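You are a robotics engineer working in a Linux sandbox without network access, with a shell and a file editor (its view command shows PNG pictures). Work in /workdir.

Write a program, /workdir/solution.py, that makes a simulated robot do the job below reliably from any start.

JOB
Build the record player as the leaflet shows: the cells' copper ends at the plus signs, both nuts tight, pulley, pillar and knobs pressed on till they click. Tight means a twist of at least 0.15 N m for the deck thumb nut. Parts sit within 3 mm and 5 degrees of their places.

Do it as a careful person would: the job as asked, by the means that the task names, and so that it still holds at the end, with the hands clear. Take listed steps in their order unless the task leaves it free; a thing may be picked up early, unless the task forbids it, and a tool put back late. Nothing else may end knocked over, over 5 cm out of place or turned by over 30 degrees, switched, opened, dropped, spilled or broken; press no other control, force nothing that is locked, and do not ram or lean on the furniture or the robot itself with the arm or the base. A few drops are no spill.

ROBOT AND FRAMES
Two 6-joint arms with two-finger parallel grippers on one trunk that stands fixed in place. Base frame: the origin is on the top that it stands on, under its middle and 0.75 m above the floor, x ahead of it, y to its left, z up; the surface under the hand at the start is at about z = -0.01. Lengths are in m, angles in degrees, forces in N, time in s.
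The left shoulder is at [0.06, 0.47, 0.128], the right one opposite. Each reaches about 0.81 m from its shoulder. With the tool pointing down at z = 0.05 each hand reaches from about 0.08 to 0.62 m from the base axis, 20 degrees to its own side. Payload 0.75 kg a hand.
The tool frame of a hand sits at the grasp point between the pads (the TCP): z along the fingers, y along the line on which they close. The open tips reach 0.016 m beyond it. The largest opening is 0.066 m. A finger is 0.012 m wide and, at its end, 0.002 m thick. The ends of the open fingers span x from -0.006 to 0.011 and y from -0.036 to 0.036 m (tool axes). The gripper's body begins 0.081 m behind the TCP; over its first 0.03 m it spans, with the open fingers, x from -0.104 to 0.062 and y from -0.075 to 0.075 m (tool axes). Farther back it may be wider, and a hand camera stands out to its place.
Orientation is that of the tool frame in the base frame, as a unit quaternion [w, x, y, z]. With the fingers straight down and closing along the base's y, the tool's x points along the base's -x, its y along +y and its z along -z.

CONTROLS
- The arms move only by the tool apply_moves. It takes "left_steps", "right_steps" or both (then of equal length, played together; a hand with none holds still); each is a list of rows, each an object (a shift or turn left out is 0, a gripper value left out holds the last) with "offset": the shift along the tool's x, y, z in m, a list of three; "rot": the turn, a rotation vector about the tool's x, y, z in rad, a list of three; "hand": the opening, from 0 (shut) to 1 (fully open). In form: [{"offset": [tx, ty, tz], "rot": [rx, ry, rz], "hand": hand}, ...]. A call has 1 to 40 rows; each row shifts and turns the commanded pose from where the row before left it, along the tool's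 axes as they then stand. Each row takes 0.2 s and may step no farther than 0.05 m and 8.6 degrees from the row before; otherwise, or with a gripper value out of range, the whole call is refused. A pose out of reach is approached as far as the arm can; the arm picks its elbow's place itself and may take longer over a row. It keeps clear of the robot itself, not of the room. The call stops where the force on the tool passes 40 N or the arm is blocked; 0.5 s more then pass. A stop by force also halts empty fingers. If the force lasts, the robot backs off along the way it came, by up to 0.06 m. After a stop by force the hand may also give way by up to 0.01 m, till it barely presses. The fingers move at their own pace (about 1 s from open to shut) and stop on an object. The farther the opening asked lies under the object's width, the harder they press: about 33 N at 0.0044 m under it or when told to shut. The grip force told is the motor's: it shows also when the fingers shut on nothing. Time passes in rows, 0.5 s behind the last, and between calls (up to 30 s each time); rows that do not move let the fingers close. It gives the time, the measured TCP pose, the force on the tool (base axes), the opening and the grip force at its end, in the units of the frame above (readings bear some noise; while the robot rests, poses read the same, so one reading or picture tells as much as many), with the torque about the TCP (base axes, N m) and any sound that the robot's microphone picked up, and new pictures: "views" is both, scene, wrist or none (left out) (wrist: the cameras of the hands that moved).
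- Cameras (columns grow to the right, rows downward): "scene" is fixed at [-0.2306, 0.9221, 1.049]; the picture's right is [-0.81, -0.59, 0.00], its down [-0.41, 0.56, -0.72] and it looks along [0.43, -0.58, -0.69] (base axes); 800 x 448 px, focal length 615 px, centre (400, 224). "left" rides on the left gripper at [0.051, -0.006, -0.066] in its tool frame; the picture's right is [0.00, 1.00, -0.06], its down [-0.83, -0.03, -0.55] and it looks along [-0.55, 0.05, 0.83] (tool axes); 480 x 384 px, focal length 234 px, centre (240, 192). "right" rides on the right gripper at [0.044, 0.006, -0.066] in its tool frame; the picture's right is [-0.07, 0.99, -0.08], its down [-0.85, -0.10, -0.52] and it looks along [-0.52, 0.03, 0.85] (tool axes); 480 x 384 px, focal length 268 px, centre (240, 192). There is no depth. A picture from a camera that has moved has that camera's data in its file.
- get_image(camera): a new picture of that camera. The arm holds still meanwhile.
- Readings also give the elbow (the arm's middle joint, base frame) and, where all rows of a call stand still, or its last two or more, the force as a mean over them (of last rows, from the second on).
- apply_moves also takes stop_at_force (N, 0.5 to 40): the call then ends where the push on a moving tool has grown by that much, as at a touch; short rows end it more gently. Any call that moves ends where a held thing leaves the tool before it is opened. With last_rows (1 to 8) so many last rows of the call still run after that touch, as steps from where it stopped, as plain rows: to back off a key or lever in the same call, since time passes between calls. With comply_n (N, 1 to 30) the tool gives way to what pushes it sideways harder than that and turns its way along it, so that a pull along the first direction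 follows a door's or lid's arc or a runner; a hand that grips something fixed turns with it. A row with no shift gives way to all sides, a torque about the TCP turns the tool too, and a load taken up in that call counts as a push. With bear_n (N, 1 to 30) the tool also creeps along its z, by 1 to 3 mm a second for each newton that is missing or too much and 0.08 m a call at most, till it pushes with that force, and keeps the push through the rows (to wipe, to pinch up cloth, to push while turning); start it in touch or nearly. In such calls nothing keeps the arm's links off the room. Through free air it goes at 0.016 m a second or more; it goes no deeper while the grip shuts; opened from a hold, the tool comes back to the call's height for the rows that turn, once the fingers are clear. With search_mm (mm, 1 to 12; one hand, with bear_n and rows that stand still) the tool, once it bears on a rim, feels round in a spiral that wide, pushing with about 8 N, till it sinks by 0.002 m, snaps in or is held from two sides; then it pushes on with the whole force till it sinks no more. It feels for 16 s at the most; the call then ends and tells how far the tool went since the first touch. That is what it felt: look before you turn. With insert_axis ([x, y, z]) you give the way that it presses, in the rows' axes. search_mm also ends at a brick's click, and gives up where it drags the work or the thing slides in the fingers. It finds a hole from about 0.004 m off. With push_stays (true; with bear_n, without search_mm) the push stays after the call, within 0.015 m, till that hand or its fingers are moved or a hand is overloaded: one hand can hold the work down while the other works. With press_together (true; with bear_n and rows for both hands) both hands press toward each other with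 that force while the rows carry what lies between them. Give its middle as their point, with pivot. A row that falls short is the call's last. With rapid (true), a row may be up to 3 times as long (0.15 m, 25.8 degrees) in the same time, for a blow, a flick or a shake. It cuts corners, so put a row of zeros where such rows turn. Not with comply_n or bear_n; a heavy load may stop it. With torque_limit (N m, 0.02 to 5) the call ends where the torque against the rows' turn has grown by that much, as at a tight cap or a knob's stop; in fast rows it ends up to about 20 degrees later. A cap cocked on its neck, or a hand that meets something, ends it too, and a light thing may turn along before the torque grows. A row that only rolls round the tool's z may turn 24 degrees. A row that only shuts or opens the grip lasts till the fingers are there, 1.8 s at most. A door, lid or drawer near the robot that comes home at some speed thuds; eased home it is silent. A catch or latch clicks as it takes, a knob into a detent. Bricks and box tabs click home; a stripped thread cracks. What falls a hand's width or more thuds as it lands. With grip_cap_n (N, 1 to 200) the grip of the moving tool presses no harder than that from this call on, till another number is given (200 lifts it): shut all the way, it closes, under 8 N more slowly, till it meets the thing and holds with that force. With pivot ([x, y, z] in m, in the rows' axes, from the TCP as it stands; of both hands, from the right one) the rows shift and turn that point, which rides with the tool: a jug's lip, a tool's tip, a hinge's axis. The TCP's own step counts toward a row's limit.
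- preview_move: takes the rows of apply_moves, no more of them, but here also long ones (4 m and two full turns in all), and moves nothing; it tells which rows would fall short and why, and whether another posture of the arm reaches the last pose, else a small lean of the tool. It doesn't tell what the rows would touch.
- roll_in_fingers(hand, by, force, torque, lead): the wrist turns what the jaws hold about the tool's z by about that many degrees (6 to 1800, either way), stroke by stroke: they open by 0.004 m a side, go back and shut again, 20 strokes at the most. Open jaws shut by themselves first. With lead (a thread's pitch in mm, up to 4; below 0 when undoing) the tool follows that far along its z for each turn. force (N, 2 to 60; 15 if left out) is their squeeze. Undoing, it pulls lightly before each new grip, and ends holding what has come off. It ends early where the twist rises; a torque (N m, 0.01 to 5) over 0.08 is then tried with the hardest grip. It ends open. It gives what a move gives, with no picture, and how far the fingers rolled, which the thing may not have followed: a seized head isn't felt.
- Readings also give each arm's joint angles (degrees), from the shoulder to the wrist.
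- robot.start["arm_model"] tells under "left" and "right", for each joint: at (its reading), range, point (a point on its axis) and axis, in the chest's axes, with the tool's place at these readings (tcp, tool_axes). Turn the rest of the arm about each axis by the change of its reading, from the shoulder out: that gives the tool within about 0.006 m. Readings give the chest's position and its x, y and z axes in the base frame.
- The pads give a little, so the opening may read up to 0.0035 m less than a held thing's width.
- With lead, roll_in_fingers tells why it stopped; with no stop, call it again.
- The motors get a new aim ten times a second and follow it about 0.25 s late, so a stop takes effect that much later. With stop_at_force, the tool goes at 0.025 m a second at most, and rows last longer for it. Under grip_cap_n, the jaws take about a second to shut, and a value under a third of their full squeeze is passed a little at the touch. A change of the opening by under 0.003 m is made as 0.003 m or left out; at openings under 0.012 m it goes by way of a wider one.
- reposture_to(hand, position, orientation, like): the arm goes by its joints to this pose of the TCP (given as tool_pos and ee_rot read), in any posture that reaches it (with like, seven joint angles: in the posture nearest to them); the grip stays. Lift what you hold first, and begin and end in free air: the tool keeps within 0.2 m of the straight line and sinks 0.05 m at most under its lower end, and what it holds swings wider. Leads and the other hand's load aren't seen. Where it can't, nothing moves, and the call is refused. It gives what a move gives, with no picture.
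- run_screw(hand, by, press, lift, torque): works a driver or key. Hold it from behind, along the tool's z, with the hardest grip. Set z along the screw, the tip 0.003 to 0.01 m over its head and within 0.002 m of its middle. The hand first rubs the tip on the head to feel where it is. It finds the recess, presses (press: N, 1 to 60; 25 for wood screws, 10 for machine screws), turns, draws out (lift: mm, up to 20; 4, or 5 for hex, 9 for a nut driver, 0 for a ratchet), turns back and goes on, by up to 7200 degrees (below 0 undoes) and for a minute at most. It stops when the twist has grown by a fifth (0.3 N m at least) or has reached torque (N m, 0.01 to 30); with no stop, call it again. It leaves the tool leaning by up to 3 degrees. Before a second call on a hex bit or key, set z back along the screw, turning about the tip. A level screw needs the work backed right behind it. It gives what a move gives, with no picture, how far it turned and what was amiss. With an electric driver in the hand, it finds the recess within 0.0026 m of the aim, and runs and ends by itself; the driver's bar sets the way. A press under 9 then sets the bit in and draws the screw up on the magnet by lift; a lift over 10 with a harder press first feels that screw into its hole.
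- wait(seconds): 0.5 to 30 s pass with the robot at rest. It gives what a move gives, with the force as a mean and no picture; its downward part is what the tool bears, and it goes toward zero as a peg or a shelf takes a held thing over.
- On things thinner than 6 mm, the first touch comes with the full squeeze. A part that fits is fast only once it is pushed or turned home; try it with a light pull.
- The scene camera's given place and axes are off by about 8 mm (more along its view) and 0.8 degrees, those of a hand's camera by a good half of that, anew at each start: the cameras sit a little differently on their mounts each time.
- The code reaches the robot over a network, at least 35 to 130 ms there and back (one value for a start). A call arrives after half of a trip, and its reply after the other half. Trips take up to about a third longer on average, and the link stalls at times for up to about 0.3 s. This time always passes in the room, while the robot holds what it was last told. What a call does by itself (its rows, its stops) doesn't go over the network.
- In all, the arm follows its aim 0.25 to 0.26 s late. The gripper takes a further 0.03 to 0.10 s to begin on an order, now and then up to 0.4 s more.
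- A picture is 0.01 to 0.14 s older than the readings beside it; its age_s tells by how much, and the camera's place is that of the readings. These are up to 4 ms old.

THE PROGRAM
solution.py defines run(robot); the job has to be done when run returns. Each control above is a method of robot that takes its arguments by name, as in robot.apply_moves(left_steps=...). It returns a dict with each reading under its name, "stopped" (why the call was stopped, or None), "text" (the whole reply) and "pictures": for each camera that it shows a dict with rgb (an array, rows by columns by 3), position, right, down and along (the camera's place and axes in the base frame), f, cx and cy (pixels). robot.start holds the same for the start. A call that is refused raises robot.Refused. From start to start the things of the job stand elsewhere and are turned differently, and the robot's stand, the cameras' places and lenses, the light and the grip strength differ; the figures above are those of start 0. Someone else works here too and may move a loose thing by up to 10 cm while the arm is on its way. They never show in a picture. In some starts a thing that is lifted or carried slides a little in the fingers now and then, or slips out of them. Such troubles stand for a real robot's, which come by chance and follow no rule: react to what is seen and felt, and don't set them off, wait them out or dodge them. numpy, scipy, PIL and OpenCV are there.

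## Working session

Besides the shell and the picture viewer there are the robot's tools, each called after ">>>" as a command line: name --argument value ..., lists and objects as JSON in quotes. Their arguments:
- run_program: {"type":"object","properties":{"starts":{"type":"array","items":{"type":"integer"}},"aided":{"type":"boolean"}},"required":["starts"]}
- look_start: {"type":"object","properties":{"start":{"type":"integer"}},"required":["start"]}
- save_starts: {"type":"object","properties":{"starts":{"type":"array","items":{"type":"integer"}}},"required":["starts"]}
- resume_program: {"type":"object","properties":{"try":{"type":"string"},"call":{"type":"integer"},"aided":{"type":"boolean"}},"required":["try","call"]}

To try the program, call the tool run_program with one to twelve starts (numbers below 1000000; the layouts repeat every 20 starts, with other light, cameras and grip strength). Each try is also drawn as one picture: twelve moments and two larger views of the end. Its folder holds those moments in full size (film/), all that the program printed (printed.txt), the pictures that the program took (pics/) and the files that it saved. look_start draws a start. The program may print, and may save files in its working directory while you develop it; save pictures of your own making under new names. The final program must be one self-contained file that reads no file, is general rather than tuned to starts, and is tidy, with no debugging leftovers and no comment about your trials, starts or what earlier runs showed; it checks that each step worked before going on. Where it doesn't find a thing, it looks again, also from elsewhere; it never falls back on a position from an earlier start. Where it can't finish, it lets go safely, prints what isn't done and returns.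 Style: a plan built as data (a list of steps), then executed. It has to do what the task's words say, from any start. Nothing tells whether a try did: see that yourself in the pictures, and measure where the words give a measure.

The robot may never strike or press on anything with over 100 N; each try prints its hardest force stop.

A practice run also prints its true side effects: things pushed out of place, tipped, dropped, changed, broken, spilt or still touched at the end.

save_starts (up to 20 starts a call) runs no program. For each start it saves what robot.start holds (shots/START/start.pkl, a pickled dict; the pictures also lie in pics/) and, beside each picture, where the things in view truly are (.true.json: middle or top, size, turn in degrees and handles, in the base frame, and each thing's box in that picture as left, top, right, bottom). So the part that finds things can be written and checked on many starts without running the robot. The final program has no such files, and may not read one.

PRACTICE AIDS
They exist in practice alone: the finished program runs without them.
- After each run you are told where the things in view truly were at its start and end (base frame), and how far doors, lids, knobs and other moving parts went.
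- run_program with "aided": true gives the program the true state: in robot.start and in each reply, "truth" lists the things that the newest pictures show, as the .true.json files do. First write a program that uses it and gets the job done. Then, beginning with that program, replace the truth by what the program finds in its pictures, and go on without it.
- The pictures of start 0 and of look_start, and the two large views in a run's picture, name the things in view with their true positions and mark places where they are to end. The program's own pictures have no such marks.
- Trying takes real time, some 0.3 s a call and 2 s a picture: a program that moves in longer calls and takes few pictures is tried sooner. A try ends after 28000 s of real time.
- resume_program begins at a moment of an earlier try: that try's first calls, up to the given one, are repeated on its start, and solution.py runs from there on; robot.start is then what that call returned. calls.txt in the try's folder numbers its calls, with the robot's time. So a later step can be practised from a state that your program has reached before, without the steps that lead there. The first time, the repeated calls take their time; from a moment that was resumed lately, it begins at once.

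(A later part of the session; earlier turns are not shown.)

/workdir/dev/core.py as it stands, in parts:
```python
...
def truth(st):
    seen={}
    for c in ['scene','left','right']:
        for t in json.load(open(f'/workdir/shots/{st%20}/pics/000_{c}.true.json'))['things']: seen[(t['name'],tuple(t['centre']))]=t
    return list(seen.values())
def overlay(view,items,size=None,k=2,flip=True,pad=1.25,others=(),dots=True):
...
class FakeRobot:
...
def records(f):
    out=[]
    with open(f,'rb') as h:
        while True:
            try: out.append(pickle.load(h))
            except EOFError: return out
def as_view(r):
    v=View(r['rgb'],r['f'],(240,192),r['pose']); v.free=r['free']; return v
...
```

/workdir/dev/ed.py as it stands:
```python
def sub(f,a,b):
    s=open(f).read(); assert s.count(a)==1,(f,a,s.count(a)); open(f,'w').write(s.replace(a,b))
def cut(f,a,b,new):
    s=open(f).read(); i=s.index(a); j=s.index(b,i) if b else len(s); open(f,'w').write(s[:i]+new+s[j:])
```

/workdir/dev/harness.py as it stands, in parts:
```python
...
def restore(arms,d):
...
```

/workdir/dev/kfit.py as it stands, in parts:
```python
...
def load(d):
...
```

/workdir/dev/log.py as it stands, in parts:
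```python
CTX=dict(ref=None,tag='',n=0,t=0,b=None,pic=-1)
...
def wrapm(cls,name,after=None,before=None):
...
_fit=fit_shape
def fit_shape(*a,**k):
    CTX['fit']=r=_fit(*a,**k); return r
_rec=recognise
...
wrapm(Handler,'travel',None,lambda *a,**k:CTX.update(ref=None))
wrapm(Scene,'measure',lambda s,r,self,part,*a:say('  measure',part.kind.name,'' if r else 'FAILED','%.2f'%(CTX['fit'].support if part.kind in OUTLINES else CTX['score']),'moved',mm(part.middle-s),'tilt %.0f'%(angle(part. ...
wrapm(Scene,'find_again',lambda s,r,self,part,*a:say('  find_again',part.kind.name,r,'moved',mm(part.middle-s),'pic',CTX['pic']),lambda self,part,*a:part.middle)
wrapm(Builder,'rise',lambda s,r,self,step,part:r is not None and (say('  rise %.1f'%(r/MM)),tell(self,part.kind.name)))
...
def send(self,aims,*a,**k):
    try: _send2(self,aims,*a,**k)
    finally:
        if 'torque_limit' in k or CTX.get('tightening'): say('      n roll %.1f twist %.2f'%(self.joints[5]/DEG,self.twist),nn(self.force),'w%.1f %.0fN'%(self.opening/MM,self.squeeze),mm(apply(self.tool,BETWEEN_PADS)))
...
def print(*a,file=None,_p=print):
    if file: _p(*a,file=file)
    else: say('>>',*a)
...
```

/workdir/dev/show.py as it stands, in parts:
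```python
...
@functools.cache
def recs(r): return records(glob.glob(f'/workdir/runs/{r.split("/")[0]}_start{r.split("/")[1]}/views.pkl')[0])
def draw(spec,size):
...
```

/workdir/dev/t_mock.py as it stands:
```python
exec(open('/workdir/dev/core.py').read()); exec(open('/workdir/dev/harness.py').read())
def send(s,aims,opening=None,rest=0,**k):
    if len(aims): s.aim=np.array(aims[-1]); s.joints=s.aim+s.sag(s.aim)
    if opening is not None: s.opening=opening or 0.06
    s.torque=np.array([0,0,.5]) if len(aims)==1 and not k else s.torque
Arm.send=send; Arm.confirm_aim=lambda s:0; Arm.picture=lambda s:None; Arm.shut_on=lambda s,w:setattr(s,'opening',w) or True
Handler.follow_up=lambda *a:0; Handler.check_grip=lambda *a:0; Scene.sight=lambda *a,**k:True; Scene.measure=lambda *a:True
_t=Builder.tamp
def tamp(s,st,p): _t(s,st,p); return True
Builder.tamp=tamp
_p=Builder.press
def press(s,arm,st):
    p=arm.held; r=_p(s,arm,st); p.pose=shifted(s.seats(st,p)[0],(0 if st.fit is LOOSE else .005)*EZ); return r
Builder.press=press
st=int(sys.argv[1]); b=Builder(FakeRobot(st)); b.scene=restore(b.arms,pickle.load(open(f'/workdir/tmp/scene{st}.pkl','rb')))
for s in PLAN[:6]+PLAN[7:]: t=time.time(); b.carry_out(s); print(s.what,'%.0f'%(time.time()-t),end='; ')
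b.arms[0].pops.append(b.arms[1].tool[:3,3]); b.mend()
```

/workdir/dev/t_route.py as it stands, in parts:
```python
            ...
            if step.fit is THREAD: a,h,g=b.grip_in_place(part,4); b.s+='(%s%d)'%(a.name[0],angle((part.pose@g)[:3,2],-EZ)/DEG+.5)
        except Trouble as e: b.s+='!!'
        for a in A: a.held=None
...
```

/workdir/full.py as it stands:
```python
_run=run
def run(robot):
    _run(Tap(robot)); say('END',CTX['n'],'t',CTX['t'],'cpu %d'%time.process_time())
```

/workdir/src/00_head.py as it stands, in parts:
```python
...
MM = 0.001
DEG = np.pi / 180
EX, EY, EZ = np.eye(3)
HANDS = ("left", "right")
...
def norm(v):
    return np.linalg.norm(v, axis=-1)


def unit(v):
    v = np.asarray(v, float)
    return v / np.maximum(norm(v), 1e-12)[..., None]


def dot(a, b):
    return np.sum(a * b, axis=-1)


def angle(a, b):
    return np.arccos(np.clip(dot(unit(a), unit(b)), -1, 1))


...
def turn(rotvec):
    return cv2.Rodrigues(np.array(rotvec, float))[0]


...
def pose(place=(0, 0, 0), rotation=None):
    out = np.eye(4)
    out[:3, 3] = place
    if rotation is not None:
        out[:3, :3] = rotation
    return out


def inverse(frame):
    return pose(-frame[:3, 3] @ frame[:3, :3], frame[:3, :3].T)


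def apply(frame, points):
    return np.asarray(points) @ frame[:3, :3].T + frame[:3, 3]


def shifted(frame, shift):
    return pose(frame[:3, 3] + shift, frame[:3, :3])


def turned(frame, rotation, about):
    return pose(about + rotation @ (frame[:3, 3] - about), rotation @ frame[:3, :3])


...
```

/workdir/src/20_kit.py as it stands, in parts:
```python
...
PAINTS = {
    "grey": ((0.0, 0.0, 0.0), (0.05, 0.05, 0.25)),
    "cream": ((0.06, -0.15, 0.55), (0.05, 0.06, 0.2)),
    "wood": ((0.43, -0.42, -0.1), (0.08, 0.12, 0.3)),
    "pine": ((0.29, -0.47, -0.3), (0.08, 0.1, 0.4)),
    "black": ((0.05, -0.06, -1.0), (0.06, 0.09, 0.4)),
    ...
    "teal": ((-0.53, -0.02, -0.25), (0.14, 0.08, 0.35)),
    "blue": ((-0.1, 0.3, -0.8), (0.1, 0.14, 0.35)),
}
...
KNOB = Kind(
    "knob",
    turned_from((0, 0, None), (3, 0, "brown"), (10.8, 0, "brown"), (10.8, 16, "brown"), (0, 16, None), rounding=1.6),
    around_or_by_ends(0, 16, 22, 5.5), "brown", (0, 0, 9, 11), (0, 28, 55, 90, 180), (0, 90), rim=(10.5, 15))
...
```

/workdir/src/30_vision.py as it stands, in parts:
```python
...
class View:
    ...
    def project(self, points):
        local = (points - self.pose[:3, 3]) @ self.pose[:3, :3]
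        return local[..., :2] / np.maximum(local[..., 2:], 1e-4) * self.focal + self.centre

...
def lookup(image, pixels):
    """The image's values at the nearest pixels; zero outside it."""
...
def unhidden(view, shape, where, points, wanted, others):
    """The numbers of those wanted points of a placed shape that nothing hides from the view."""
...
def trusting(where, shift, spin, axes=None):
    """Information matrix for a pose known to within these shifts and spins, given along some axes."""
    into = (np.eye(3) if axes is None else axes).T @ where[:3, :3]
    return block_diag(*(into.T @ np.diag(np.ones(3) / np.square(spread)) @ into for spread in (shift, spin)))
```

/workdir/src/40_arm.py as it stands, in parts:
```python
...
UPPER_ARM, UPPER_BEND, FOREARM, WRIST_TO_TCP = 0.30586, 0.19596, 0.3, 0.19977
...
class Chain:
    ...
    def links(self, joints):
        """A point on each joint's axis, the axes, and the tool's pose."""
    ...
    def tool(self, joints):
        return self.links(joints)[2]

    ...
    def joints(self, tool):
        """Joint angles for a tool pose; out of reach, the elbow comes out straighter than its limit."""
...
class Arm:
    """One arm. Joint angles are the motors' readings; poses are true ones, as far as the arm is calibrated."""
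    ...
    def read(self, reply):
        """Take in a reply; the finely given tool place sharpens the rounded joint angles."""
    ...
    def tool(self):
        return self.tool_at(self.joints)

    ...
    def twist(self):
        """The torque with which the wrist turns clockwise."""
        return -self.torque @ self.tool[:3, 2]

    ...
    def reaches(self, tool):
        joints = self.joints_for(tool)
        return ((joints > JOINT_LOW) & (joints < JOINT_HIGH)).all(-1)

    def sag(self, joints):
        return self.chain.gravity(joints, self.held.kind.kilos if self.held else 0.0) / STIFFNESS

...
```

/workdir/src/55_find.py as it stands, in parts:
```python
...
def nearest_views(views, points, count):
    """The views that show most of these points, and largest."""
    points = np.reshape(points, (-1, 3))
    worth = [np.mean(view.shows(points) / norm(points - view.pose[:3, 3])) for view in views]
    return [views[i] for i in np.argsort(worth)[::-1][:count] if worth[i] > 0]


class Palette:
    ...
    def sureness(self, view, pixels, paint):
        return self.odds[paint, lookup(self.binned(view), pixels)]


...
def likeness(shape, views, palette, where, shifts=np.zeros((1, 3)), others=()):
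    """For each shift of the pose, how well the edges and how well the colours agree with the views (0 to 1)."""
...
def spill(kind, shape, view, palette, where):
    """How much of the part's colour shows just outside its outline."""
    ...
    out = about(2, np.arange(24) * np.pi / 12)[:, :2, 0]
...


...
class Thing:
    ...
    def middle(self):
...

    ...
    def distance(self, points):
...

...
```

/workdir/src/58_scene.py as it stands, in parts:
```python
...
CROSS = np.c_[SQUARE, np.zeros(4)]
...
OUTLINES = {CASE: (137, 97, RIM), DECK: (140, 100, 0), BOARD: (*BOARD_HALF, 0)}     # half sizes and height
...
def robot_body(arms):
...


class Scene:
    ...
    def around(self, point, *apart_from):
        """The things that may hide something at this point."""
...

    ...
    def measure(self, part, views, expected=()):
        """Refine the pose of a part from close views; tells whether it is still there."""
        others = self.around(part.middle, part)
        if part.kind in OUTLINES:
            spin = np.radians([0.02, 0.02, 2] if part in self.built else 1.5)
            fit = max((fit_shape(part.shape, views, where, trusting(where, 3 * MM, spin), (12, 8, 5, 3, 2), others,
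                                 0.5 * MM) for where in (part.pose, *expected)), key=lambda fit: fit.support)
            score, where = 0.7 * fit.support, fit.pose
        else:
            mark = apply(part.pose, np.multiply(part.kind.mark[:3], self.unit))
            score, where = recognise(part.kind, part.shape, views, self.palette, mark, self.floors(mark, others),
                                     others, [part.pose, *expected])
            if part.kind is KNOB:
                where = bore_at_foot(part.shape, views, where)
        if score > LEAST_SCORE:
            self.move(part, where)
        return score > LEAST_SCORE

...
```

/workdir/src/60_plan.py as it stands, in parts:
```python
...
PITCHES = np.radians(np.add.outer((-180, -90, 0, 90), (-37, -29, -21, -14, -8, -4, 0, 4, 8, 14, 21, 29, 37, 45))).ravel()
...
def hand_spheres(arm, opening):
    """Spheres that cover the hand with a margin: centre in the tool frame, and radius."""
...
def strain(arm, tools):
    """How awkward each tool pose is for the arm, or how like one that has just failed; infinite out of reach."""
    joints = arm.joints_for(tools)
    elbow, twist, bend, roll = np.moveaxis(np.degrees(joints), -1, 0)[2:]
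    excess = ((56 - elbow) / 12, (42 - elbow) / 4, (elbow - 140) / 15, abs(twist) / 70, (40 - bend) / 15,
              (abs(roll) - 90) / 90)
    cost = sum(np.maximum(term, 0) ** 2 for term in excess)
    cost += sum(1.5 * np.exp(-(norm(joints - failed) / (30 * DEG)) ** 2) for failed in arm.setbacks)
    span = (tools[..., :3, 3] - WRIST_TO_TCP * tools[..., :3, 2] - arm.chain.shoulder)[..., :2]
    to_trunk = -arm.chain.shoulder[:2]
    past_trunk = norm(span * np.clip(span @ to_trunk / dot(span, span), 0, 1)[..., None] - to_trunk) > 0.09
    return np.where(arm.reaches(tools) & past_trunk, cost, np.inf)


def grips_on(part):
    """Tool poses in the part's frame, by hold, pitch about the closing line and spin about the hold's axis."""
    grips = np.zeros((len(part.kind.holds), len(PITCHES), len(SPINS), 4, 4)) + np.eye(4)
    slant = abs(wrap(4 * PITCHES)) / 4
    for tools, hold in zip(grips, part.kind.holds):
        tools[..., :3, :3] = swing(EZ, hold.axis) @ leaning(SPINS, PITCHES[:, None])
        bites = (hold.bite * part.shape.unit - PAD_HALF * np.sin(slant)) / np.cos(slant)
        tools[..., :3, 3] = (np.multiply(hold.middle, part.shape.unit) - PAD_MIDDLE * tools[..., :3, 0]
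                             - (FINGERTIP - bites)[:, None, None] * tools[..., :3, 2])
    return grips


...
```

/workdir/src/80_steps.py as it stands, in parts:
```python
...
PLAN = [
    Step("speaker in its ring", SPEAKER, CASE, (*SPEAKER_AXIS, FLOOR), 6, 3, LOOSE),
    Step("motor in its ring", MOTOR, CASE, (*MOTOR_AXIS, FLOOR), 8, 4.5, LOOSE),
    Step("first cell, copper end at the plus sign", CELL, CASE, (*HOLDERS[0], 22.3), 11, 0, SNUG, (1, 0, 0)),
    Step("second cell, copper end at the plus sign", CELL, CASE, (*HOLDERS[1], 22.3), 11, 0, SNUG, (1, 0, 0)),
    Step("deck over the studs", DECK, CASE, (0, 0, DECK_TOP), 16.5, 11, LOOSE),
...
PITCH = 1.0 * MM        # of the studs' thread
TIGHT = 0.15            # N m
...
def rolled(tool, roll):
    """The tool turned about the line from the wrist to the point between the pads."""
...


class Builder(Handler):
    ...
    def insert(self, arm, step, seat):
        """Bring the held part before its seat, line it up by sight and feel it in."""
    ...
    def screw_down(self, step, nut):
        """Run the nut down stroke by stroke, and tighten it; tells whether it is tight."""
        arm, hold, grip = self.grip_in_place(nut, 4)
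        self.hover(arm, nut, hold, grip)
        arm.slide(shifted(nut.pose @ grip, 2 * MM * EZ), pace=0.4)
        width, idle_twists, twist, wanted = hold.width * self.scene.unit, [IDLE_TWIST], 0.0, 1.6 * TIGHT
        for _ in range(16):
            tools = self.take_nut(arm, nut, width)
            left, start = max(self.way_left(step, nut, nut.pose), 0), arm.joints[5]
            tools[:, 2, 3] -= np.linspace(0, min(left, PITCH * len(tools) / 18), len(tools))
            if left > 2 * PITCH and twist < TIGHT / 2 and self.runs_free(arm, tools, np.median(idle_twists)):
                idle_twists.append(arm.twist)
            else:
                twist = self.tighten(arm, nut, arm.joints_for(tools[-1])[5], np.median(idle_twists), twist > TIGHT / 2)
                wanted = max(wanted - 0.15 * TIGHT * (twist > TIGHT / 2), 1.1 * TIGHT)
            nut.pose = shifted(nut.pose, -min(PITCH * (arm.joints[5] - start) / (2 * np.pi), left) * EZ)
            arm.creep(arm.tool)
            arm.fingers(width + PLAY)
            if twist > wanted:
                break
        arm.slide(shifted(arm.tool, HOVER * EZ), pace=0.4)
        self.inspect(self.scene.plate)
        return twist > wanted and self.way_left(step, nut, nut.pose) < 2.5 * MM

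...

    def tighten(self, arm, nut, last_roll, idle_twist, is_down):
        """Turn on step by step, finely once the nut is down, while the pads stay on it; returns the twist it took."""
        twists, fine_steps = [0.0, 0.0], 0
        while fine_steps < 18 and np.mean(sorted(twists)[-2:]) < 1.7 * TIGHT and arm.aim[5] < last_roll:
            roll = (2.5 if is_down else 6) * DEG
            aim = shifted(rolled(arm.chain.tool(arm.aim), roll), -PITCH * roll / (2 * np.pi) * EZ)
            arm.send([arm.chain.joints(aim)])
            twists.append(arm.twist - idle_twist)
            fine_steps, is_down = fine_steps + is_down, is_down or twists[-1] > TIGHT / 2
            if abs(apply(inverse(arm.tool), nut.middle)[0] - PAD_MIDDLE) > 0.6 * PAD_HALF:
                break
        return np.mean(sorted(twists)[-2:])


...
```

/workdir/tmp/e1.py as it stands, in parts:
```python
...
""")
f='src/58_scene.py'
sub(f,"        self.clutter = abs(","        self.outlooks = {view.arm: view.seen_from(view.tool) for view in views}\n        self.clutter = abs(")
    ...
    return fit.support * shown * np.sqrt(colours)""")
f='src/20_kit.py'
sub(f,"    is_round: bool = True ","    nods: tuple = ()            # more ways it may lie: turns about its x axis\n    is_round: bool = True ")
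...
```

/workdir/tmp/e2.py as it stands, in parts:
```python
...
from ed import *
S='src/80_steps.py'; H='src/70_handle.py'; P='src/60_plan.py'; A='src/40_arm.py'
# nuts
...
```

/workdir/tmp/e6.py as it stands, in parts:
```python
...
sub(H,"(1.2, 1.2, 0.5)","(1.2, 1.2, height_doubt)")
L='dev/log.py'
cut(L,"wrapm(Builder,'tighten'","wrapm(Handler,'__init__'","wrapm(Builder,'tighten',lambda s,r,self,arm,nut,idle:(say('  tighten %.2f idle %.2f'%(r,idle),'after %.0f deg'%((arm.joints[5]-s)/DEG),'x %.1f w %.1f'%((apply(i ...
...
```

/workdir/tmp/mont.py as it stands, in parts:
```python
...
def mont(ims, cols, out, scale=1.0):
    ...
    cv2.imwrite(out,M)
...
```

View /workdir/tmp/a.png

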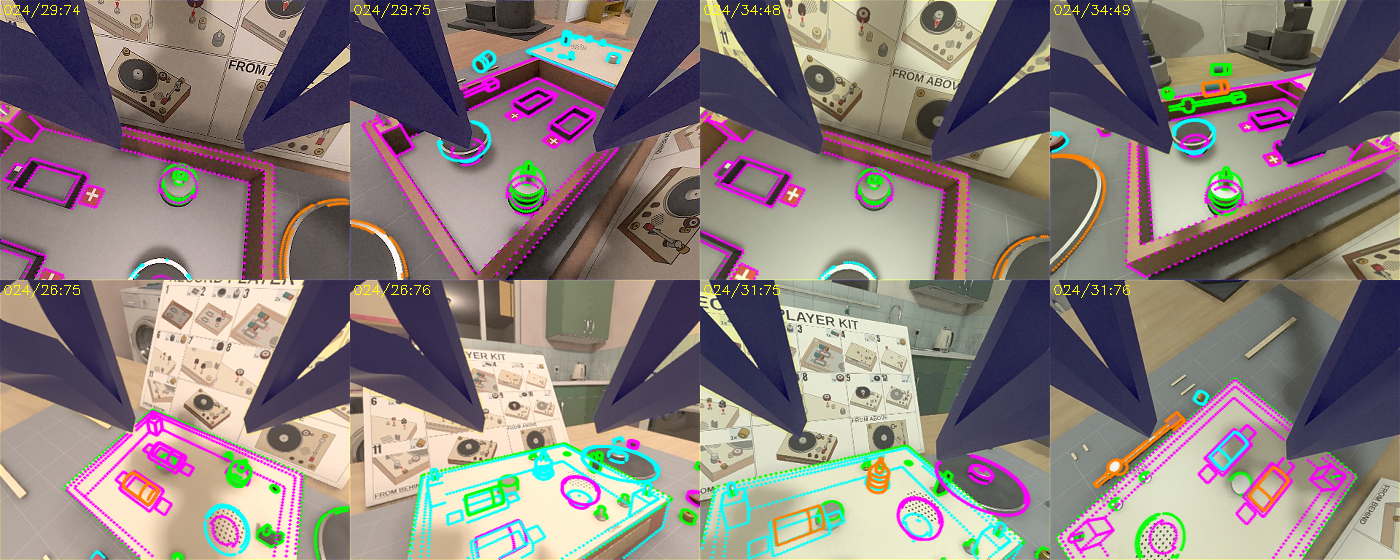

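```bash
cd /workdir; cat > tmp/a1.py <<'EOF'
exec(open('/workdir/dev/core.py').read()); exec(open('/workdir/dev/harness.py').read())
for st in (29,24):
    M=records(f'/workdir/runs/024_start{st}/moves.pkl'); rb=FakeRobot(st%20); A={h:Arm(rb,h) for h in HANDS}; body=robot_body(list(A.values()))
    for i,(n,q0,a0,aims,q,F,T,o,s,k) in enumerate(M[:75]):
        if i<38 or not len(aims): continue
        a=A[n]; d=(aims[-1]+a.sag(q)-q)/DEG
        def info(q):
            t=a.chain.tool(q); sp=hand_spheres(a,.066); g=body.distance(apply(t,sp[:,:3]))-sp[:,3]
            P=a.chain.links(q)[0]; C=apply(t,sp[:,:3]); u=P[2]-P[0]; w=np.clip((C-P[0])@u/(u@u),0,1); g2=norm(C-P[0]-w[:,None]*u)-sp[:,3]
            return g.min()/MM,sp[g.argmin()]/MM,g2.min()/MM
        L=[info(x) for x in aims]; j=int(np.argmin([l[0] for l in L]))
        if L[j][0]<35 or abs(d).max()>2.5: print(st,i,n,len(aims),'BAD' if abs(d).max()>2.5 else '','q',np.round(q/DEG),'end gap %.0f'%info(q)[0],info(q)[1],'upper %.0f'%info(q)[2],'| min gap %.0f'%L[j][0],L[j][1],'upper %.0f'%min(l[2] for l in L))
EOF
python3 tmp/a1.py
```

```text
29 41 right 20  q [  59.  -15.  140.   17.   84. -148.] end gap 38 [ -86.   12. -122.   33.] upper 112 | min gap 32 [-13.  64. -93.  20.] upper 106
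29 42 right 19 BAD q [  61.  -16.  141.   16.   83. -138.] end gap 34 [-13.  64. -93.  20.] upper 106 | min gap 8 [ 53.17   0.98 -76.64  25.  ] upper 77
29 45 right 14  q [ 76. -25. 142.   9.  78.  33.] end gap 30 [ 18. -64. -93.  20.] upper 105 | min gap 30 [ 18. -64. -93.  20.] upper 105
29 46 right 23 BAD q [138. -21. 141. -21.  86. 145.] end gap 26 [-13. -64. -93.  20.] upper 103 | min gap 24 [ 15.69 -42.35 -42.1   13.43] upper 100
29 47 right 19  q [ 61.  26.  61. -11.  84.  41.] end gap 223 [   0.    0. -200.   48.] upper 252 | min gap 27 [-13. -64. -93.  20.] upper 109
29 49 right 15  q [ 65. -31. 133.  10.  92.  44.] end gap 26 [ 18. -64. -93.  20.] upper 115 | min gap 26 [ 18. -64. -93.  20.] upper 115
29 50 right 24  q [110.  -4. 115.  -7. 102. 171.] end gap 88 [   0.    0. -200.   48.] upper 146 | min gap 33 [ 19.52 -43.   -58.1   15.04] upper 122
29 52 right 42  q [  14.  -13.  138.   21.   99. -153.] end gap 23 [-1.06 33.54 15.3   1.18] upper 91 | min gap 11 [ 8.43 33.54 15.3   1.18] upper 81
29 53 right 17  q [117. -26. 142. -11.  79. -40.] end gap 24 [ 18.  64. -93.  20.] upper 104 | min gap 13 [ 3.68 33.54 15.3   1.18] upper 81
29 54 right 34  q [  79.   -7.  131.    8.   88. -165.] end gap 58 [ -86.   12. -122.   33.] upper 117 | min gap 26 [ 18.  64. -93.  20.] upper 110
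29 55 right 26 BAD q [ 86. -16. 140.   4.  78. -84.] end gap 35 [ 18.  64. -93.  20.] upper 107 | min gap 7 [ 53.17   0.98 -76.64  25.  ] upper 76
29 58 right 14  q [ 76. -25. 142.   9.  78.  33.] end gap 31 [ 18. -64. -93.  20.] upper 106 | min gap 30 [ 18. -64. -93.  20.] upper 105
29 59 right 29  q [108.  -6. 130.  -7.  88. 171.] end gap 62 [ -86.  -12. -122.   33.] upper 118 | min gap 33 [ 18. -64. -93.  20.] upper 112
29 60 right 38  q [ 96. -24. 149.  -1.  66.  -4.] end gap 7 [ 53.17   0.98 -76.64  25.  ] upper 76 | min gap 7 [ 53.17   0.98 -76.64  25.  ] upper 76
29 61 right 5  q [ 96. -22. 151.  -1.  62.  -4.] end gap 8 [ 53.17   0.98 -76.64  25.  ] upper 76 | min gap 7 [ 53.17   0.98 -76.64  25.  ] upper 75
29 62 right 3  q [ 96. -21. 152.  -1.  60.  -5.] end gap 7 [ 53.17   0.98 -76.64  25.  ] upper 75 | min gap 7 [ 53.17   0.98 -76.64  25.  ] upper 75
29 63 right 3  q [ 96. -20. 152.  -1.  59.  -4.] end gap 7 [ 53.17   0.98 -76.64  25.  ] upper 76 | min gap 7 [ 53.17   0.98 -76.64  25.  ] upper 75
29 65 right 30  q [54. 36. 63. -0. 92. -1.] end gap 234 [ 18.  64. -93.  20.] upper 245 | min gap 9 [ 53.17   0.98 -76.64  25.  ] upper 80
24 41 right 32 BAD q [   5.  -19.  141.   17.   81. -145.] end gap 36 [ -86.   12. -122.   33.] upper 111 | min gap 36 [ -86.   12. -122.   33.] upper 111
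24 46 right 30  q [ 44. -23. 149.  -3.  61.   1.] end gap 16 [ 56.28   0.29 -74.72  25.  ] upper 84 | min gap 15 [ 56.28   0.29 -74.72  25.  ] upper 84
24 47 right 5  q [ 44. -20. 151.  -3.  57.   1.] end gap 14 [ 8.43 33.54 15.3   1.18] upper 84 | min gap 14 [ 8.43 33.54 15.3   1.18] upper 83
24 48 right 3  q [ 44. -19. 151.  -3.  56.   1.] end gap 13 [ 8.43 33.54 15.3   1.18] upper 84 | min gap 13 [ 8.43 33.54 15.3   1.18] upper 83
24 49 right 3  q [ 44. -19. 152.  -3.  54.   1.] end gap 12 [ 8.98 34.22 10.9   2.12] upper 83 | min gap 12 [ 8.98 34.22 10.9   2.12] upper 83
24 51 right 17  q [48. 42. 53.  4. 87. 70.] end gap 291 [ 56.28   0.29 -74.72  25.  ] upper 244 | min gap 17 [ 8.43 33.54 15.3   1.18] upper 86
```

```bash
cd /workdir; cat > tmp/a1.py <<'EOF'
exec(open('/workdir/dev/core.py').read()); exec(open('/workdir/dev/harness.py').read())
for st in (29,24):
    M=records(f'/workdir/runs/024_start{st}/moves.pkl'); rb=FakeRobot(st%20); A={h:Arm(rb,h) for h in HANDS}
    for i,(n,q0,a0,aims,q,F,T,o,s,k) in enumerate(M[:66]):
        if i<38 or not len(aims): continue
        a=A[n]; d=(aims[-1]+a.sag(q)-q)/DEG; bad=abs(d).max()>2.5
        def info(q):
            t=a.chain.tool(q); P=apply(t,np.array([(-104,75,-95),(-104,-75,-95),(62,75,-95),(62,-75,-95),(-104,0,-122),(0,0,-200)])*MM)-a.chain.shoulder
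            return norm(P[:,:2])/MM
        L=np.array([info(x) for x in aims]).min(0)
        if bad: print(st,i,'BAD',np.round(info(q)),np.round(a.chain.tool(q)[:3,3]/MM))
        elif L.min()<125: print(st,i,'ok ',np.round(L))
EOF
python3 tmp/a1.py; grep -h "TEXT" runs/02[14]_start*/out.txt | grep -i "reach" | cut -c1-170 | head
```

```text
29 41 ok  [ 69. 212.  94. 162. 144. 222.]
29 42 BAD [ 78. 226. 169. 264. 157. 222.] [  76. -329.   92.]
29 43 ok  [ 90. 236. 185. 281. 168. 234.]
29 45 ok  [292. 229. 197.  76. 259. 193.]
29 46 BAD [213.  64. 261. 163. 141. 209.] [  14. -332.  110.]
29 47 ok  [214.  64. 263. 165. 140. 208.]
29 49 ok  [288. 211. 209.  70. 248. 188.]
29 50 ok  [211. 123. 211.  71. 187. 187.]
29 51 ok  [212.  98. 284. 197. 167. 262.]
29 52 ok  [ 72. 100. 100. 111. 144. 235.]
29 53 ok  [ 72. 209.  72. 208. 146. 191.]
29 54 ok  [ 95. 191.  72. 208. 150. 189.]
29 55 BAD [177. 287. 116. 253. 236. 224.] [  55. -320.   80.]
29 58 ok  [291. 229. 196.  76. 258. 193.]
29 59 ok  [181.  98. 199.  77. 151. 193.]
29 60 ok  [182.  96. 112.  80. 150. 175.]
29 61 ok  [264. 272. 112. 130. 263. 176.]
29 62 ok  [263. 272. 111. 129. 262. 176.]
29 63 ok  [264. 271. 111. 128. 262. 175.]
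29 65 ok  [265. 272. 114. 128. 262. 174.]
24 41 BAD [ 68. 215. 179. 271. 144. 215.] [ 196. -402.   95.]
24 42 ok  [ 70. 218. 180. 274. 146. 215.]
24 44 ok  [312. 266. 194. 104. 286. 208.]
24 45 ok  [226.  79. 197.  93. 154. 208.]
24 46 ok  [228.  81. 125.  80. 155. 180.]
24 47 ok  [277. 281. 124. 133. 272. 179.]
24 48 ok  [276. 281. 123. 131. 272. 178.]
24 49 ok  [276. 280. 123. 131. 272. 178.]
   TEXT left hand out of reach, approached as far as the arm can: row 6 (row 6: the arm is stretched; short by 0.012 m and 0.0 degrees)
   TEXT right hand out of reach, approached as far as the arm can: row 2 (row 2: the arm is stretched; short by 0.011 m and 0.0 degrees)
   TEXT right hand out of reach, approached as far as the arm can: row 6 (row 6: the arm would meet the robot's body; short by 0.011 m and 7.0 degrees)
   TEXT right hand out of reach, approached as far as the arm can: row 24 (row 24: the arm is stretched; short by 0.009 m and 0.0 degrees)
   TEXT right hand out of reach, approached as far as the arm can: row 2 (row 2: the arm is stretched; short by 0.004 m and 0.0 degrees)
   TEXT right hand out of reach, approached as far as the arm can: row 15 (row 15: joint 5 at its end (1 is at the shoulder); short by 0.019 m and 2.0 degrees)
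   TEXT right hand out of reach, approached as far as the arm can: row 31 (row 31: the arm would meet the robot's body; short by 0.006 m and 0.0 degrees)
   TEXT right hand out of reach, approached as far as the arm can: row 3 (row 3: the arm would meet the robot's body; short by 0.004 m and 7.0 degrees)
```

```bash
cd /workdir; cat > dev/scores.py <<'EOF'
import sys,re,glob,collections,numpy as np
D=collections.defaultdict(list)
for run in sys.argv[1:]:
  for f in glob.glob(f'/workdir/runs/{run}_start*/out.txt'):
    L=open(f).read().splitlines()
    for l,nx in zip(L,L[1:]):
        m=re.match(r'  measure (.*?) (FAILED)? ?([\d.]+) moved',l)
        if m and float(m[3])>.15: D[m[1].strip()+(' seat' if 'rise' in nx else '')].append(float(m[3]))
print('; '.join('%s n%d %.2f %.2f %.2f'%(k,len(v),min(v),*np.percentile(v,(20,50))) for k,v in sorted(D.items())))
EOF
python3 dev/scores.py 021 024
cat > dev/relive.py <<'EOF'
exec(open('/workdir/dev/core.py').read()); exec(open('/workdir/dev/harness.py').read())
import functools
@functools.cache
def recs(r): return records(f'/workdir/runs/{r.split("/")[0]}_start{r.split("/")[1]}/views.pkl')
def relive(r,pics):
    S=records(f'/workdir/runs/{r.split("/")[0]}_start{r.split("/")[1]}/states.pkl'); R=recs(r); rb=FakeRobot(int(r.split('/')[1])%20); A=[Arm(rb,h) for h in HANDS]
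    s=[x for x in S if PLAN[x['step']].what==R[pics[-1]]['tag']][0]; d=dict(S[0],**s); d['parts']=R[pics[-1]]['parts']; sc=restore(A,d); V=[]
    for n in pics:
        v=as_view(R[n]); v.arm=A[HANDS.index(R[n]['hand'])]; v.tool=R[n]['tool']; V.append(v)
    return sc,V,A
def part_of(sc,name,v): return min((p for p in sc.parts if p.kind.name.startswith(name)),key=lambda p:norm(p.middle-apply(v.tool,(0,0,.06))))
EOF
cat > tmp/a2.py <<'EOF'
exec(open('/workdir/dev/relive.py').read())
for r,pics in (('024/29',(74,75)),('024/29',(80,81)),('024/34',(48,49)),('024/21',(48,49)),('024/29',(58,59))):
    sc,V,A=relive(r,pics); p=part_of(sc,'motor',V[0]); oth=sc.around(p.middle,p)
    fit=fit_shape(p.shape,V,p.pose,trusting(p.pose,np.multiply((3,3,1),MM),np.radians((.3,.3,6))),(4,3,2.5,2,1.5),oth,.6*MM)
    print(r,'support %.2f'%fit.support,'col',[ '%.2f'%likeness(p.shape,[v],sc.palette,fit.pose,others=oth)[1][0] for v in V],'spill',['%.2f'%spill(p.kind,p.shape,v,sc.palette,fit.pose) for v in V],'elev',[int(90-angle(v.pose[:3,3]-p.middle,EZ)/DEG) for v in V])
rng=np.random.default_rng(0)
for r,pics,nm in (('024/26',(75,76),'deck'),('024/31',(75,76),'deck'),('024/36',(75,76),'deck'),('024/29',(38,39),'case'),('024/29',(61,62),'case')):
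    sc,V,A=relive(r,pics); p=part_of(sc,nm,V[0]); oth=sc.around(p.middle,p); o=[]
    for d in (0,5,10,15,20,30,30,50,50,80,80):
        a=rng.uniform(0,7); w=turned(shifted(p.pose,d*MM*np.array([np.cos(a),np.sin(a),0])),turn(EZ*rng.normal()*d*.1*DEG),p.middle)
        f=fit_shape(p.shape,V,w,trusting(w,3*MM,np.radians(1.5 if nm=='deck' else [.02,.02,2])),(12,8,5,3,2),oth,.5*MM); o.append('%d>%.0f:%.2f'%(d,norm(apply(f.pose-p.pose,p.shape.edges[:,:3])).max()/MM,f.support))
    print(r,nm,*o)
EOF
python3 tmp/a2.py
```

```text
case n7 0.71 0.72 0.73; cell n41 0.59 0.73 0.74; cell seat n80 0.54 0.63 0.68; counterweight n33 0.17 0.21 0.34; counterweight seat n6 0.59 0.61 0.66; deck n123 0.19 0.57 0.69; deck seat n20 0.17 0.32 0.45; idler n8 0.77 0.79 0.82; idler seat n8 0.66 0.71 0.74; knob n21 0.36 0.52 0.58; knob seat n1 0.38 0.38 0.38; motor n24 0.21 0.43 0.45; motor seat n20 0.30 0.42 0.48; nut n40 0.44 0.66 0.70; nut seat n58 0.42 0.63 0.74; pillar n10 0.35 0.38 0.47; platter n9 0.53 0.54 0.57; platter seat n8 0.47 0.48 0.50; pulley n10 0.58 0.66 0.73; pulley seat n21 0.67 0.74 0.83; speaker n24 0.58 0.64 0.69; speaker seat n20 0.53 0.60 0.65; tone arm n37 0.24 0.30 0.45; tone arm seat n7 0.46 0.54 0.58
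024/29 support 0.59 col ['0.00', '0.21'] spill ['0.07', '0.00'] elev [72, 57]
024/29 support 0.58 col ['0.00', '0.39'] spill ['0.04', '0.01'] elev [72, 57]
024/34 support 0.55 col ['0.00', '0.00'] spill ['0.02', '0.00'] elev [72, 58]
024/21 support 0.59 col ['0.00', '0.44'] spill ['0.09', '0.01'] elev [71, 56]
024/29 support 0.60 col ['0.00', '0.69'] spill ['0.11', '0.07'] elev [72, 57]
024/26 deck 0>1:0.73 5>1:0.73 10>1:0.73 15>18:0.20 20>25:0.16 30>35:0.08 30>33:0.09 50>57:0.12 50>55:0.08 80>102:0.09 80>108:0.11
024/31 deck 0>2:0.71 5>2:0.71 10>2:0.71 15>14:0.26 20>22:0.24 30>32:0.07 30>35:0.07 50>53:0.05 50>74:0.10 80>115:0.09 80>98:0.10
024/36 deck 0>2:0.74 5>2:0.75 10>8:0.31 15>18:0.30 20>19:0.17 30>33:0.12 30>36:0.10 50>57:0.26 50>70:0.09 80>91:0.10 80>88:0.08
024/29 case 0>0:0.74 5>0:0.74 10>7:0.47 15>11:0.28 20>24:0.14 30>35:0.17 30>32:0.13 50>78:0.11 50>57:0.11 80>99:0.17 80>88:0.11
024/29 case 0>1:0.73 5>1:0.73 10>1:0.73 15>9:0.35 20>19:0.38 30>33:0.20 30>40:0.16 50>57:0.15 50>62:0.12 80>106:0.13 80>88:0.16
```

```bash
cd /workdir; cat > tmp/a3.py <<'EOF'
exec(open('/workdir/dev/relive.py').read())
B=list(PAINTS).index('blue'); ims=[]
for d in sorted(glob.glob('/workdir/runs/02[14]_start*')):
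    r=os.path.basename(d).replace('_start','/'); L=open(d+'/out.txt').read().splitlines()
    pics=[int(l.split()[-1]) for l in L if l.startswith('  measure motor') and float(l.split('moved')[0].split()[-1])>.15]; o=[]
    for n in (pics[0],pics[-1]):
        sc,V,A=relive(r,(n,)); v=V[0]; p=part_of(sc,'motor',v); oth=sc.around(p.middle,p)
        w=fit_shape(p.shape,V,p.pose,trusting(p.pose,np.multiply((2,2,.5),MM),np.radians((.3,.3,6))),(4,3,2),oth).pose
        sk=p.shape.skin; eye=apply(inverse(w),v.pose[:3,3]); f=dot(unit(eye-sk[:,:3]),sk[:,3:6]); i=unhidden(v,p.shape,w,sk[:,:3],(f>.3)&(sk[:,6]==B),oth)
        u=v.project(apply(w,sk[i,:3]))
        if not len(i): continue
        t=np.log(lookup(v.rgb,u)/sc.palette.grey[v.arm]+.06)@np.array([[1,-1,0],[0,-1,1],[1/3]*3]).T
        o.append('%s n%d s%.2f'%(np.median(t,0),len(i),sc.palette.sureness(v,u,B).mean()))
        if r in('024/34','024/29','024/21'): ims.append(overlay(v,[(p.shape,w)],200,pad=1.6,dots=False))
    print(r,*o); recs.cache_clear()
mont(ims,6,'/workdir/tmp/a.png')
EOF
python3 tmp/a3.py
```

```text
021/0 [-0.17  0.23 -1.03] n10 s0.99
021/10 [-0.17  0.27 -1.18] n10 s0.99 [-0.16  0.39 -1.49] n16 s0.64
021/13 [-0.16  0.29 -1.01] n10 s0.99 [-0.25  0.46 -1.27] n14 s0.73
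021/15 [-0.18  0.31 -0.86] n11 s0.99 [-0.24  0.36 -1.12] n14 s0.98
021/17 [-0.16  0.3  -1.08] n12 s0.99 [-0.13  0.38 -1.37] n16 s0.67
021/18 [-0.13  0.31 -0.97] n8 s1.00 [-0.15  0.42 -1.15] n14 s0.99
021/19 [-0.16  0.37 -0.94] n10 s0.99 [-0.1   0.33 -1.49] n14 s0.63
021/5 [-0.12  0.33 -0.91] n12 s1.00 [-0.24  0.49 -1.  ] n16 s0.96
021/7 [-0.1   0.21 -1.17] n12 s0.99
021/8 [-0.12  0.34 -1.09] n11 s0.99 [-0.    0.22 -1.65] n10 s0.79
024/21 [-0.18  0.3  -1.25] n12 s0.99 [-0.08  0.19 -1.67] n12 s0.65
024/22 [-0.09  0.27 -1.16] n10 s0.99 [-0.06  0.28 -1.48] n16 s0.63
024/23 [-0.16  0.31 -1.04] n12 s0.99 [-0.09  0.3  -1.52] n16 s0.68
024/24 [-0.08  0.18 -1.18] n10 s0.98 [ 0.01  0.23 -1.52] n14 s0.56
024/26 [-0.14  0.23 -1.02] n10 s0.99 [-0.17  0.29 -1.32] n14 s0.65
024/29 [-0.13  0.29 -1.09] n12 s0.99 [-0.05  0.17 -1.66] n10 s0.63
024/31 [-0.13  0.28 -1.04] n10 s1.00 [-0.04  0.31 -1.39] n14 s0.60
024/32 [-0.15  0.25 -1.01] n11 s1.00 [-0.17  0.38 -1.07] n16 s0.99
024/34 [-0.12  0.28 -1.33] n10 s0.99 [-0.01  0.09 -1.82] n10 s0.44
024/36 [-0.15  0.34 -0.83] n10 s1.00 [ 0.14  0.09 -1.49] n16 s0.42
```

View /workdir/tmp/a.png

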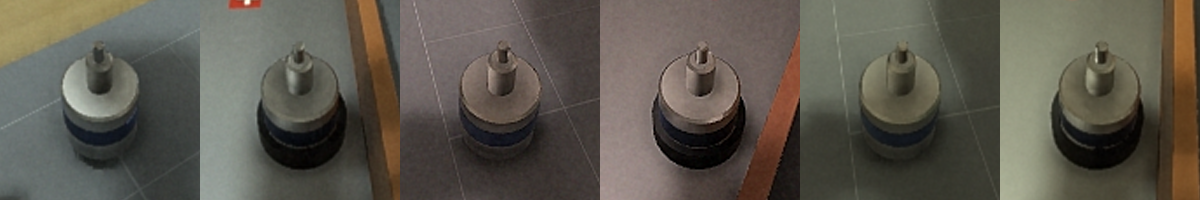

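```bash
cd /workdir; cat > tmp/e3.py <<'EOF'
import sys; sys.path.insert(0,'/workdir/dev')
from ed import *
S='src/80_steps.py'; H='src/70_handle.py'; P='src/60_plan.py'; A='src/40_arm.py'; C='src/58_scene.py'
sub('src/20_kit.py','"blue": ((-0.1, 0.3, -0.8), (0.1, 0.14, 0.35))','"blue": ((-0.11, 0.28, -1.0), (0.1, 0.14, 0.45))')
cut(P,'    span = (tools[..., :3, 3] - WRIST','def grips_on','''    span, body = ((tools[..., :3, 3] - back * tools[..., :3, 2] - arm.chain.shoulder)[..., :2]
                  for back in (WRIST_TO_TCP, 0.095))
    to_trunk = -arm.chain.shoulder[:2]
    past_trunk = norm(span * np.clip(span @ to_trunk / dot(span, span), 0, 1)[..., None] - to_trunk) > 0.09
    past_shoulder = (norm(body) > 0.21) | (abs(roll) < 85)
    return np.where(arm.reaches(tools) & past_trunk & past_shoulder, cost, np.inf)


''')
cut(C,'''            fit = max((fit_shape(part.shape, views, where, trusting(where, 3 * MM, spin)''','''        else:
            mark =''','''            starts = [part.pose, *expected] + [shifted(part.pose, shift) for shift in 10 * MM * CROSS]
            fit = max((fit_shape(part.shape, views, where, trusting(where, 3 * MM, spin), (12, 8, 5, 3, 2), others,
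                                 0.5 * MM) for where in starts), key=lambda fit: fit.support)
            score, where = 0.65 * fit.support, fit.pose
''')
sub(S,', np.median(idle_twists), twist > TIGHT / 2)',', np.median(idle_twists))')
cut(S,'    def tighten(','''            if abs(apply(inverse(arm.tool), nut.middle)''','''    def tighten(self, arm, nut, last_roll, idle_twist):
        """Turn on step by step, finely where the nut may be down, while the pads stay on it; returns its twist."""
        twists, fine_steps = [0.0, 0.0], 0
        while fine_steps < 18 and np.mean(sorted(twists)[-2:]) < 1.7 * TIGHT and arm.aim[5] < last_roll:
            fine_steps = fine_steps + 1 if len(twists) < 6 or max(twists[-6:]) > TIGHT / 2 else 0
            roll = (2.5 if fine_steps else 6) * DEG
            aim = shifted(rolled(arm.chain.tool(arm.aim), roll), -PITCH * roll / (2 * np.pi) * EZ)
            arm.send([arm.chain.joints(aim)])
            twists.append(arm.twist - idle_twist)
''')
sub('dev/log.py','''    CTX['fit']=r=_fit(*a,**k); return r''','''    CTX['fit']=r=_fit(*a,**k); CTX['best']=max(CTX.get('best',0),r.support); return r''')
sub('dev/log.py',"(CTX['fit'].support if part.kind in OUTLINES","(CTX['best'] if part.kind in OUTLINES")
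sub('dev/log.py',"""'pic',CTX['pic']),lambda self,part,*a:part.middle)
wrapm(Scene,'find_again'""","""'pic',CTX['pic']),lambda self,part,*a:(CTX.update(best=0),part.middle)[1])
wrapm(Scene,'find_again'""")
EOF
python3 tmp/e3.py && bash dev/build.sh dev/harness.py dev/log.py full.py && python3 dev/t_mock.py 9 && python3 dev/t_route.py 9 4 1 16 14; cat dev/t_find.py | cut -c1-200
```

```text
speaker in its ring 1; motor in its ring 1; first cell, copper end at the plus sign 1; second cell, copper end at the plus sign 1; deck over the studs 1; first nut tight 2; pillar pressed in 1; pulley pressed on 2; first knob pressed on 2; second knob pressed on 1; idler on its pin 1; platter on its boss 1; tone arm on the pillar and in its rest 1; counterweight on the tone arm 1; 9 13s spe:r8>8 cel:l8>8 cel:l10>0 dec:l4>4 nut:r0>0(r0) nut:r0>0l8>8(l4) pil:r4>4 kno:r29>29 idl:r4>4 pla:r14>14 ton:r4>5 cou:r0>1
4 11s spe:r8>8 mot:r14>14 cel:l8>8 dec:l14>14 nut:r0>0(r0) nut:r0>0l8>8(l4) pil:r4>4 pul:r14>14 idl:r21>21 pla:r21>21 ton:r21>22 cou:r4>11
1 28s dec:l4>4 nut:r0>0(r0) nut:r0>0l0>0(l0) kno:r8>8 kno:r21>21 idl:r4>4 pla:r14>14 ton:r21>20 cou:l0>0r0>1
16 29s spe:r4>4 mot:r4>4 cel:l8>8 dec:l8>8 nut:r0>0(r0) nut:r0>0l8>8(l4) pil:r4>8r45>45 pul:r8>8 kno:!! idl:r14>14 pla:r21>21 ton:r4>5 cou:r4>5
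14 14s nut:r0>0(r0) nut:r0>0l0>0(l0) kno:r8>8 idl:r4>4 pla:r14>14 ton:r0>1 cou:r8>7
exec(open('/workdir/dev/core.py').read()); exec(open('/workdir/dev/harness.py').read())
WANT=list(KINDS)+[CELL,NUT,KNOB]
for st in map(int,sys.argv[1:]):
    rb,arms,views=load_survey(st); T=truth(st); sc=restore(list(arms.values()),pickle.load(open(f'/workdir/tmp/scene{st}.pkl','rb')))
    for v in views: v.place()
    sc.parts=sc.parts[:2]; M=truth_map(T,sc.case.pose); log=[]; _c=sc.candidates
    def cand(kind,*a):
        r=_c(kind,*a); log.extend((kind,s,w) for s,w in r); return r
    sc.candidates=cand; t0=time.time(); sc.discover(WANT,views); o=[]; bad=[]
    X=[(np.array(t['centre']),q.middle) for t in T for q in sc.parts if NAMES.get(t['name']) is q.kind and q.kind in KINDS and norm(q.middle-apply(M,t['centre']))<.009]
    a,b=np.transpose(X,(1,0,2)); R=turn(EZ*np.angle(np.sum(((b-b.mean(0))@(1,1j,0))*((a-a.mean(0))@(1,-1j,0))))); M=pose(np.median(b-a@R.T,0),R)
    for t in T:
        for q in sc.parts[2:]:
            if NAMES.get(t['name']) is q.kind and norm(q.middle-apply(M,t['centre']))<.004 and q.kind.is_round:
                tl=angle(q.pose[:3,2],EZ)/DEG; tl=abs(90-tl) if q.kind in(CELL,WEIGHT) else tl
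                if abs(tl-t['tilt'])>5: o.append('tilt %s %d/%d'%(q.kind.name[:6],tl,t['tilt']))
    for k in KINDS[:-1]:
        P=[apply(M,t['centre']) for t in T if NAMES.get(t['name']) is k]; L=[(s,apply(w,sc.shapes[k].middle),w) for kk,s,w in log if kk is k]
        tr=[max([s for s,m,w in L if norm(m-p)<.004],default=0) for p in P]
        fa=max([(s,i) for i,(s,m,w) in enumerate(L) if all(norm(m-p)>.004 for p in P)],default=(0,0))
        miss=any(min([norm(q.middle-p) for q in sc.parts if q.kind is k],default=9)>.004 for p in P)
        if miss or min(tr,default=1)<.36 or fa[0]>.8*min(tr,default=1): o.append('%s%s %d/%d'%('!'*miss,k.name[:6],100*min(tr,default=0),100*fa[0]))
        if miss:
            for p,t in zip(P,tr):
                if t<max(fa[0],.3):
                    s,m,w=min(L,key=lambda l:norm(l[1]-p)); w=w if norm(m-p)<.02 else pose(p-sc.shapes[k].middle)
                    bad+=[overlay(v,[(sc.shapes[k],w)],130,pad=1.8) for v in nearest_views(views,p,2)]
            if fa[0]>.25: w=L[fa[1]][2]; bad+=[255-overlay(v,[(sc.shapes[k],w)],130,pad=1.8)[:4] if 0 else cv2.rectangle(overlay(v,[(sc.shapes[k],w)],130,pad=1.8),(0,0),(129,129),(0,0,255),2) for v in
    print(st,'%.0fs'%(time.time()-t0),len(sc.parts),*o,sep=', ')
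    pickle.dump([cv2.putText(b,str(st),(3,14),0,.5,(0,255,255)) for b in bad],open(f'/workdir/tmp/bad{st}.pkl','wb'))
    d=pickle.load(open(f'/workdir/tmp/scene{st}.pkl','rb')); d['parts']=[(p.kind.name,p.pose) for p in sc.parts]; pickle.dump(d,open(f'/workdir/tmp/scene{st}.pkl','wb'))
```

```bash
cd /workdir; sed -i "s/except Trouble as e: b.s+='!!'/except Trouble as e: b.s+='!!'+str(e)+str(part.pose[:3,2:].T)/" dev/t_route.py; python3 dev/t_route.py 16; python3 - <<'EOF'
exec(open('/workdir/dev/core.py').read())
print([(t['centre'],t['tilt']) for t in truth(16) if 'cap' in t['name']])
EOF
```

```text
16 30s spe:r4>4 mot:r4>4 cel:l8>8 dec:l8>8 nut:r0>0(r0) nut:r0>0l8>8(l4) pil:r4>8r45>45 pul:r8>8 kno:!!no hand can take the knob as needed[[ 0.   -0.    1.  ]
 [ 0.18 -0.37 -0.01]] idl:r14>14 pla:r21>21 ton:r4>5 cou:r4>5
[([0.178, -0.376, 0.002], 0), ([0.428, -0.423, 0.002], 0)]
```

```bash
cd /workdir; python3 - <<'EOF'
import sys; sys.path.insert(0,'dev')
from ed import *
sub('src/60_plan.py','''    past_shoulder = (norm(body) > 0.21) | (abs(roll) < 85)
''','''    past_shoulder = abs(norm(body) - 0.128 * np.exp(1j * np.maximum(144 - abs(roll), 0) * DEG)) > 0.082
''')
EOF
python3 dev/t_route.py 16 9 & python3 dev/t_route.py 4 1; wait; bash dev/build.sh dev/harness.py dev/log.py full.py
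```

```text
4 12s spe:r8>8 mot:r14>14 cel:l8>8 dec:l14>14 nut:r0>0(r0) nut:r0>0l8>8(l4) pil:r4>4 pul:r14>14 idl:r21>21 pla:r21>21 ton:r21>22 cou:r4>11
1 28s dec:l4>4 nut:r0>0(r0) nut:r0>0l0>0(l0) kno:r8>8 kno:r21>21 idl:r4>4 pla:r14>14 ton:r21>20 cou:l0>0r0>1
16 31s spe:r4>4 mot:r4>4 cel:l8>8 dec:l8>8 nut:r0>0(r0) nut:r0>0l8>8(l4) pil:r4>8r45>45 pul:r8>8 kno:!!no hand can take the knob as needed[[ 0.   -0.    1.  ]
 [ 0.18 -0.37 -0.01]] idl:r14>14 pla:r21>21 ton:r4>5 cou:r4>5
9 13s spe:r8>8 cel:l8>8 cel:l10>0 dec:l4>4 nut:r0>0(r0) nut:r0>0l8>8(l4) pil:r4>4 kno:r29>29 idl:r4>4 pla:r14>14 ton:r4>5 cou:r0>1
```

```bash
cd /workdir; cat > tmp/a4.py <<'EOF'
exec(open('/workdir/dev/relive.py').read())
rb=FakeRobot(16); A=[Arm(rb,h) for h in HANDS]; sc=restore(A,pickle.load(open('/workdir/tmp/scene16.pkl','rb')))
p=min((p for p in sc.parts if p.kind is KNOB),key=lambda p:p.middle[0]); a=A[1]
print(p.middle/MM,a.chain.shoulder, apply(inverse(sc.board.pose),p.middle)/sc.unit)
G=p.pose@grips_on(p)[0]
for i,pt in enumerate(PITCHES):
    if abs(pt)>.9: continue
    s=strain(a,G[i]); sp=hand_spheres(a,.032); o=''
    for j in range(36):
        if not np.isfinite(s[j]): o+='.' if not a.reaches(G[i,j]) else 's'; continue
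        C=apply(G[i,j],sp[:,:3]); gs=[(th.distance(C)-sp[:,3]+1.2*MM+.2*sp[:,3]).min() for th in sc.fixtures+sc.parts]
        o+='+' if min(gs)>0 else 'blR'[np.argmin(gs)] if np.argmin(gs)<3 else 'p'
    print('%4d'%(pt/DEG),o)
R=recs('024/36'); V=[as_view(r) for r in R[18:36]]; V=nearest_views(V,p.middle,3)
mont([overlay(v,[(p.shape,p.pose)],k=1) for v in V],3,'/workdir/tmp/a.png')
EOF
python3 tmp/a4.py
```

```text
[ 179.99 -373.64    1.57] [ 0.06 -0.47  0.13] [-442.97   91.84   -4.73]
 -45 ppbpppppbRRRpppp.............Rbbbbbp
 -37 bbbbbbbRRRRRRRRR.............Rbbbbbb
 -29 bbbbbbbRRRRRRRbb.............Rbbbbbb
 -21 bbbbbbbRRRRRRRb...............bbbbbb
 -14 bbbbbbRRRRRRRbbb.............Rbbbbbb
  -8 bbbbbbRRRRRRRbbb.............RRbbbbb
  -4 bbbbbbRRRRRRRbbbsss........sRRRbbbbb
   0 bbbbbbRRRRRRRbbbsssss..ssssssRRbbbbb
   4 bbbbbRRRRRRRRbbssssss..sssssssRbbbbb
   8 ..........RRbbsssssss..ssssssssbbbb.
  14 ...........Rsssssssss...ssssssssbb..
  21 ...........sssssssss....sssssssss...
  29 ...........sssssssss....sssssssss...
  37 ...........ssssssss......sssssssss..
  45 ...........ssssssbb......pbsssssss..
```

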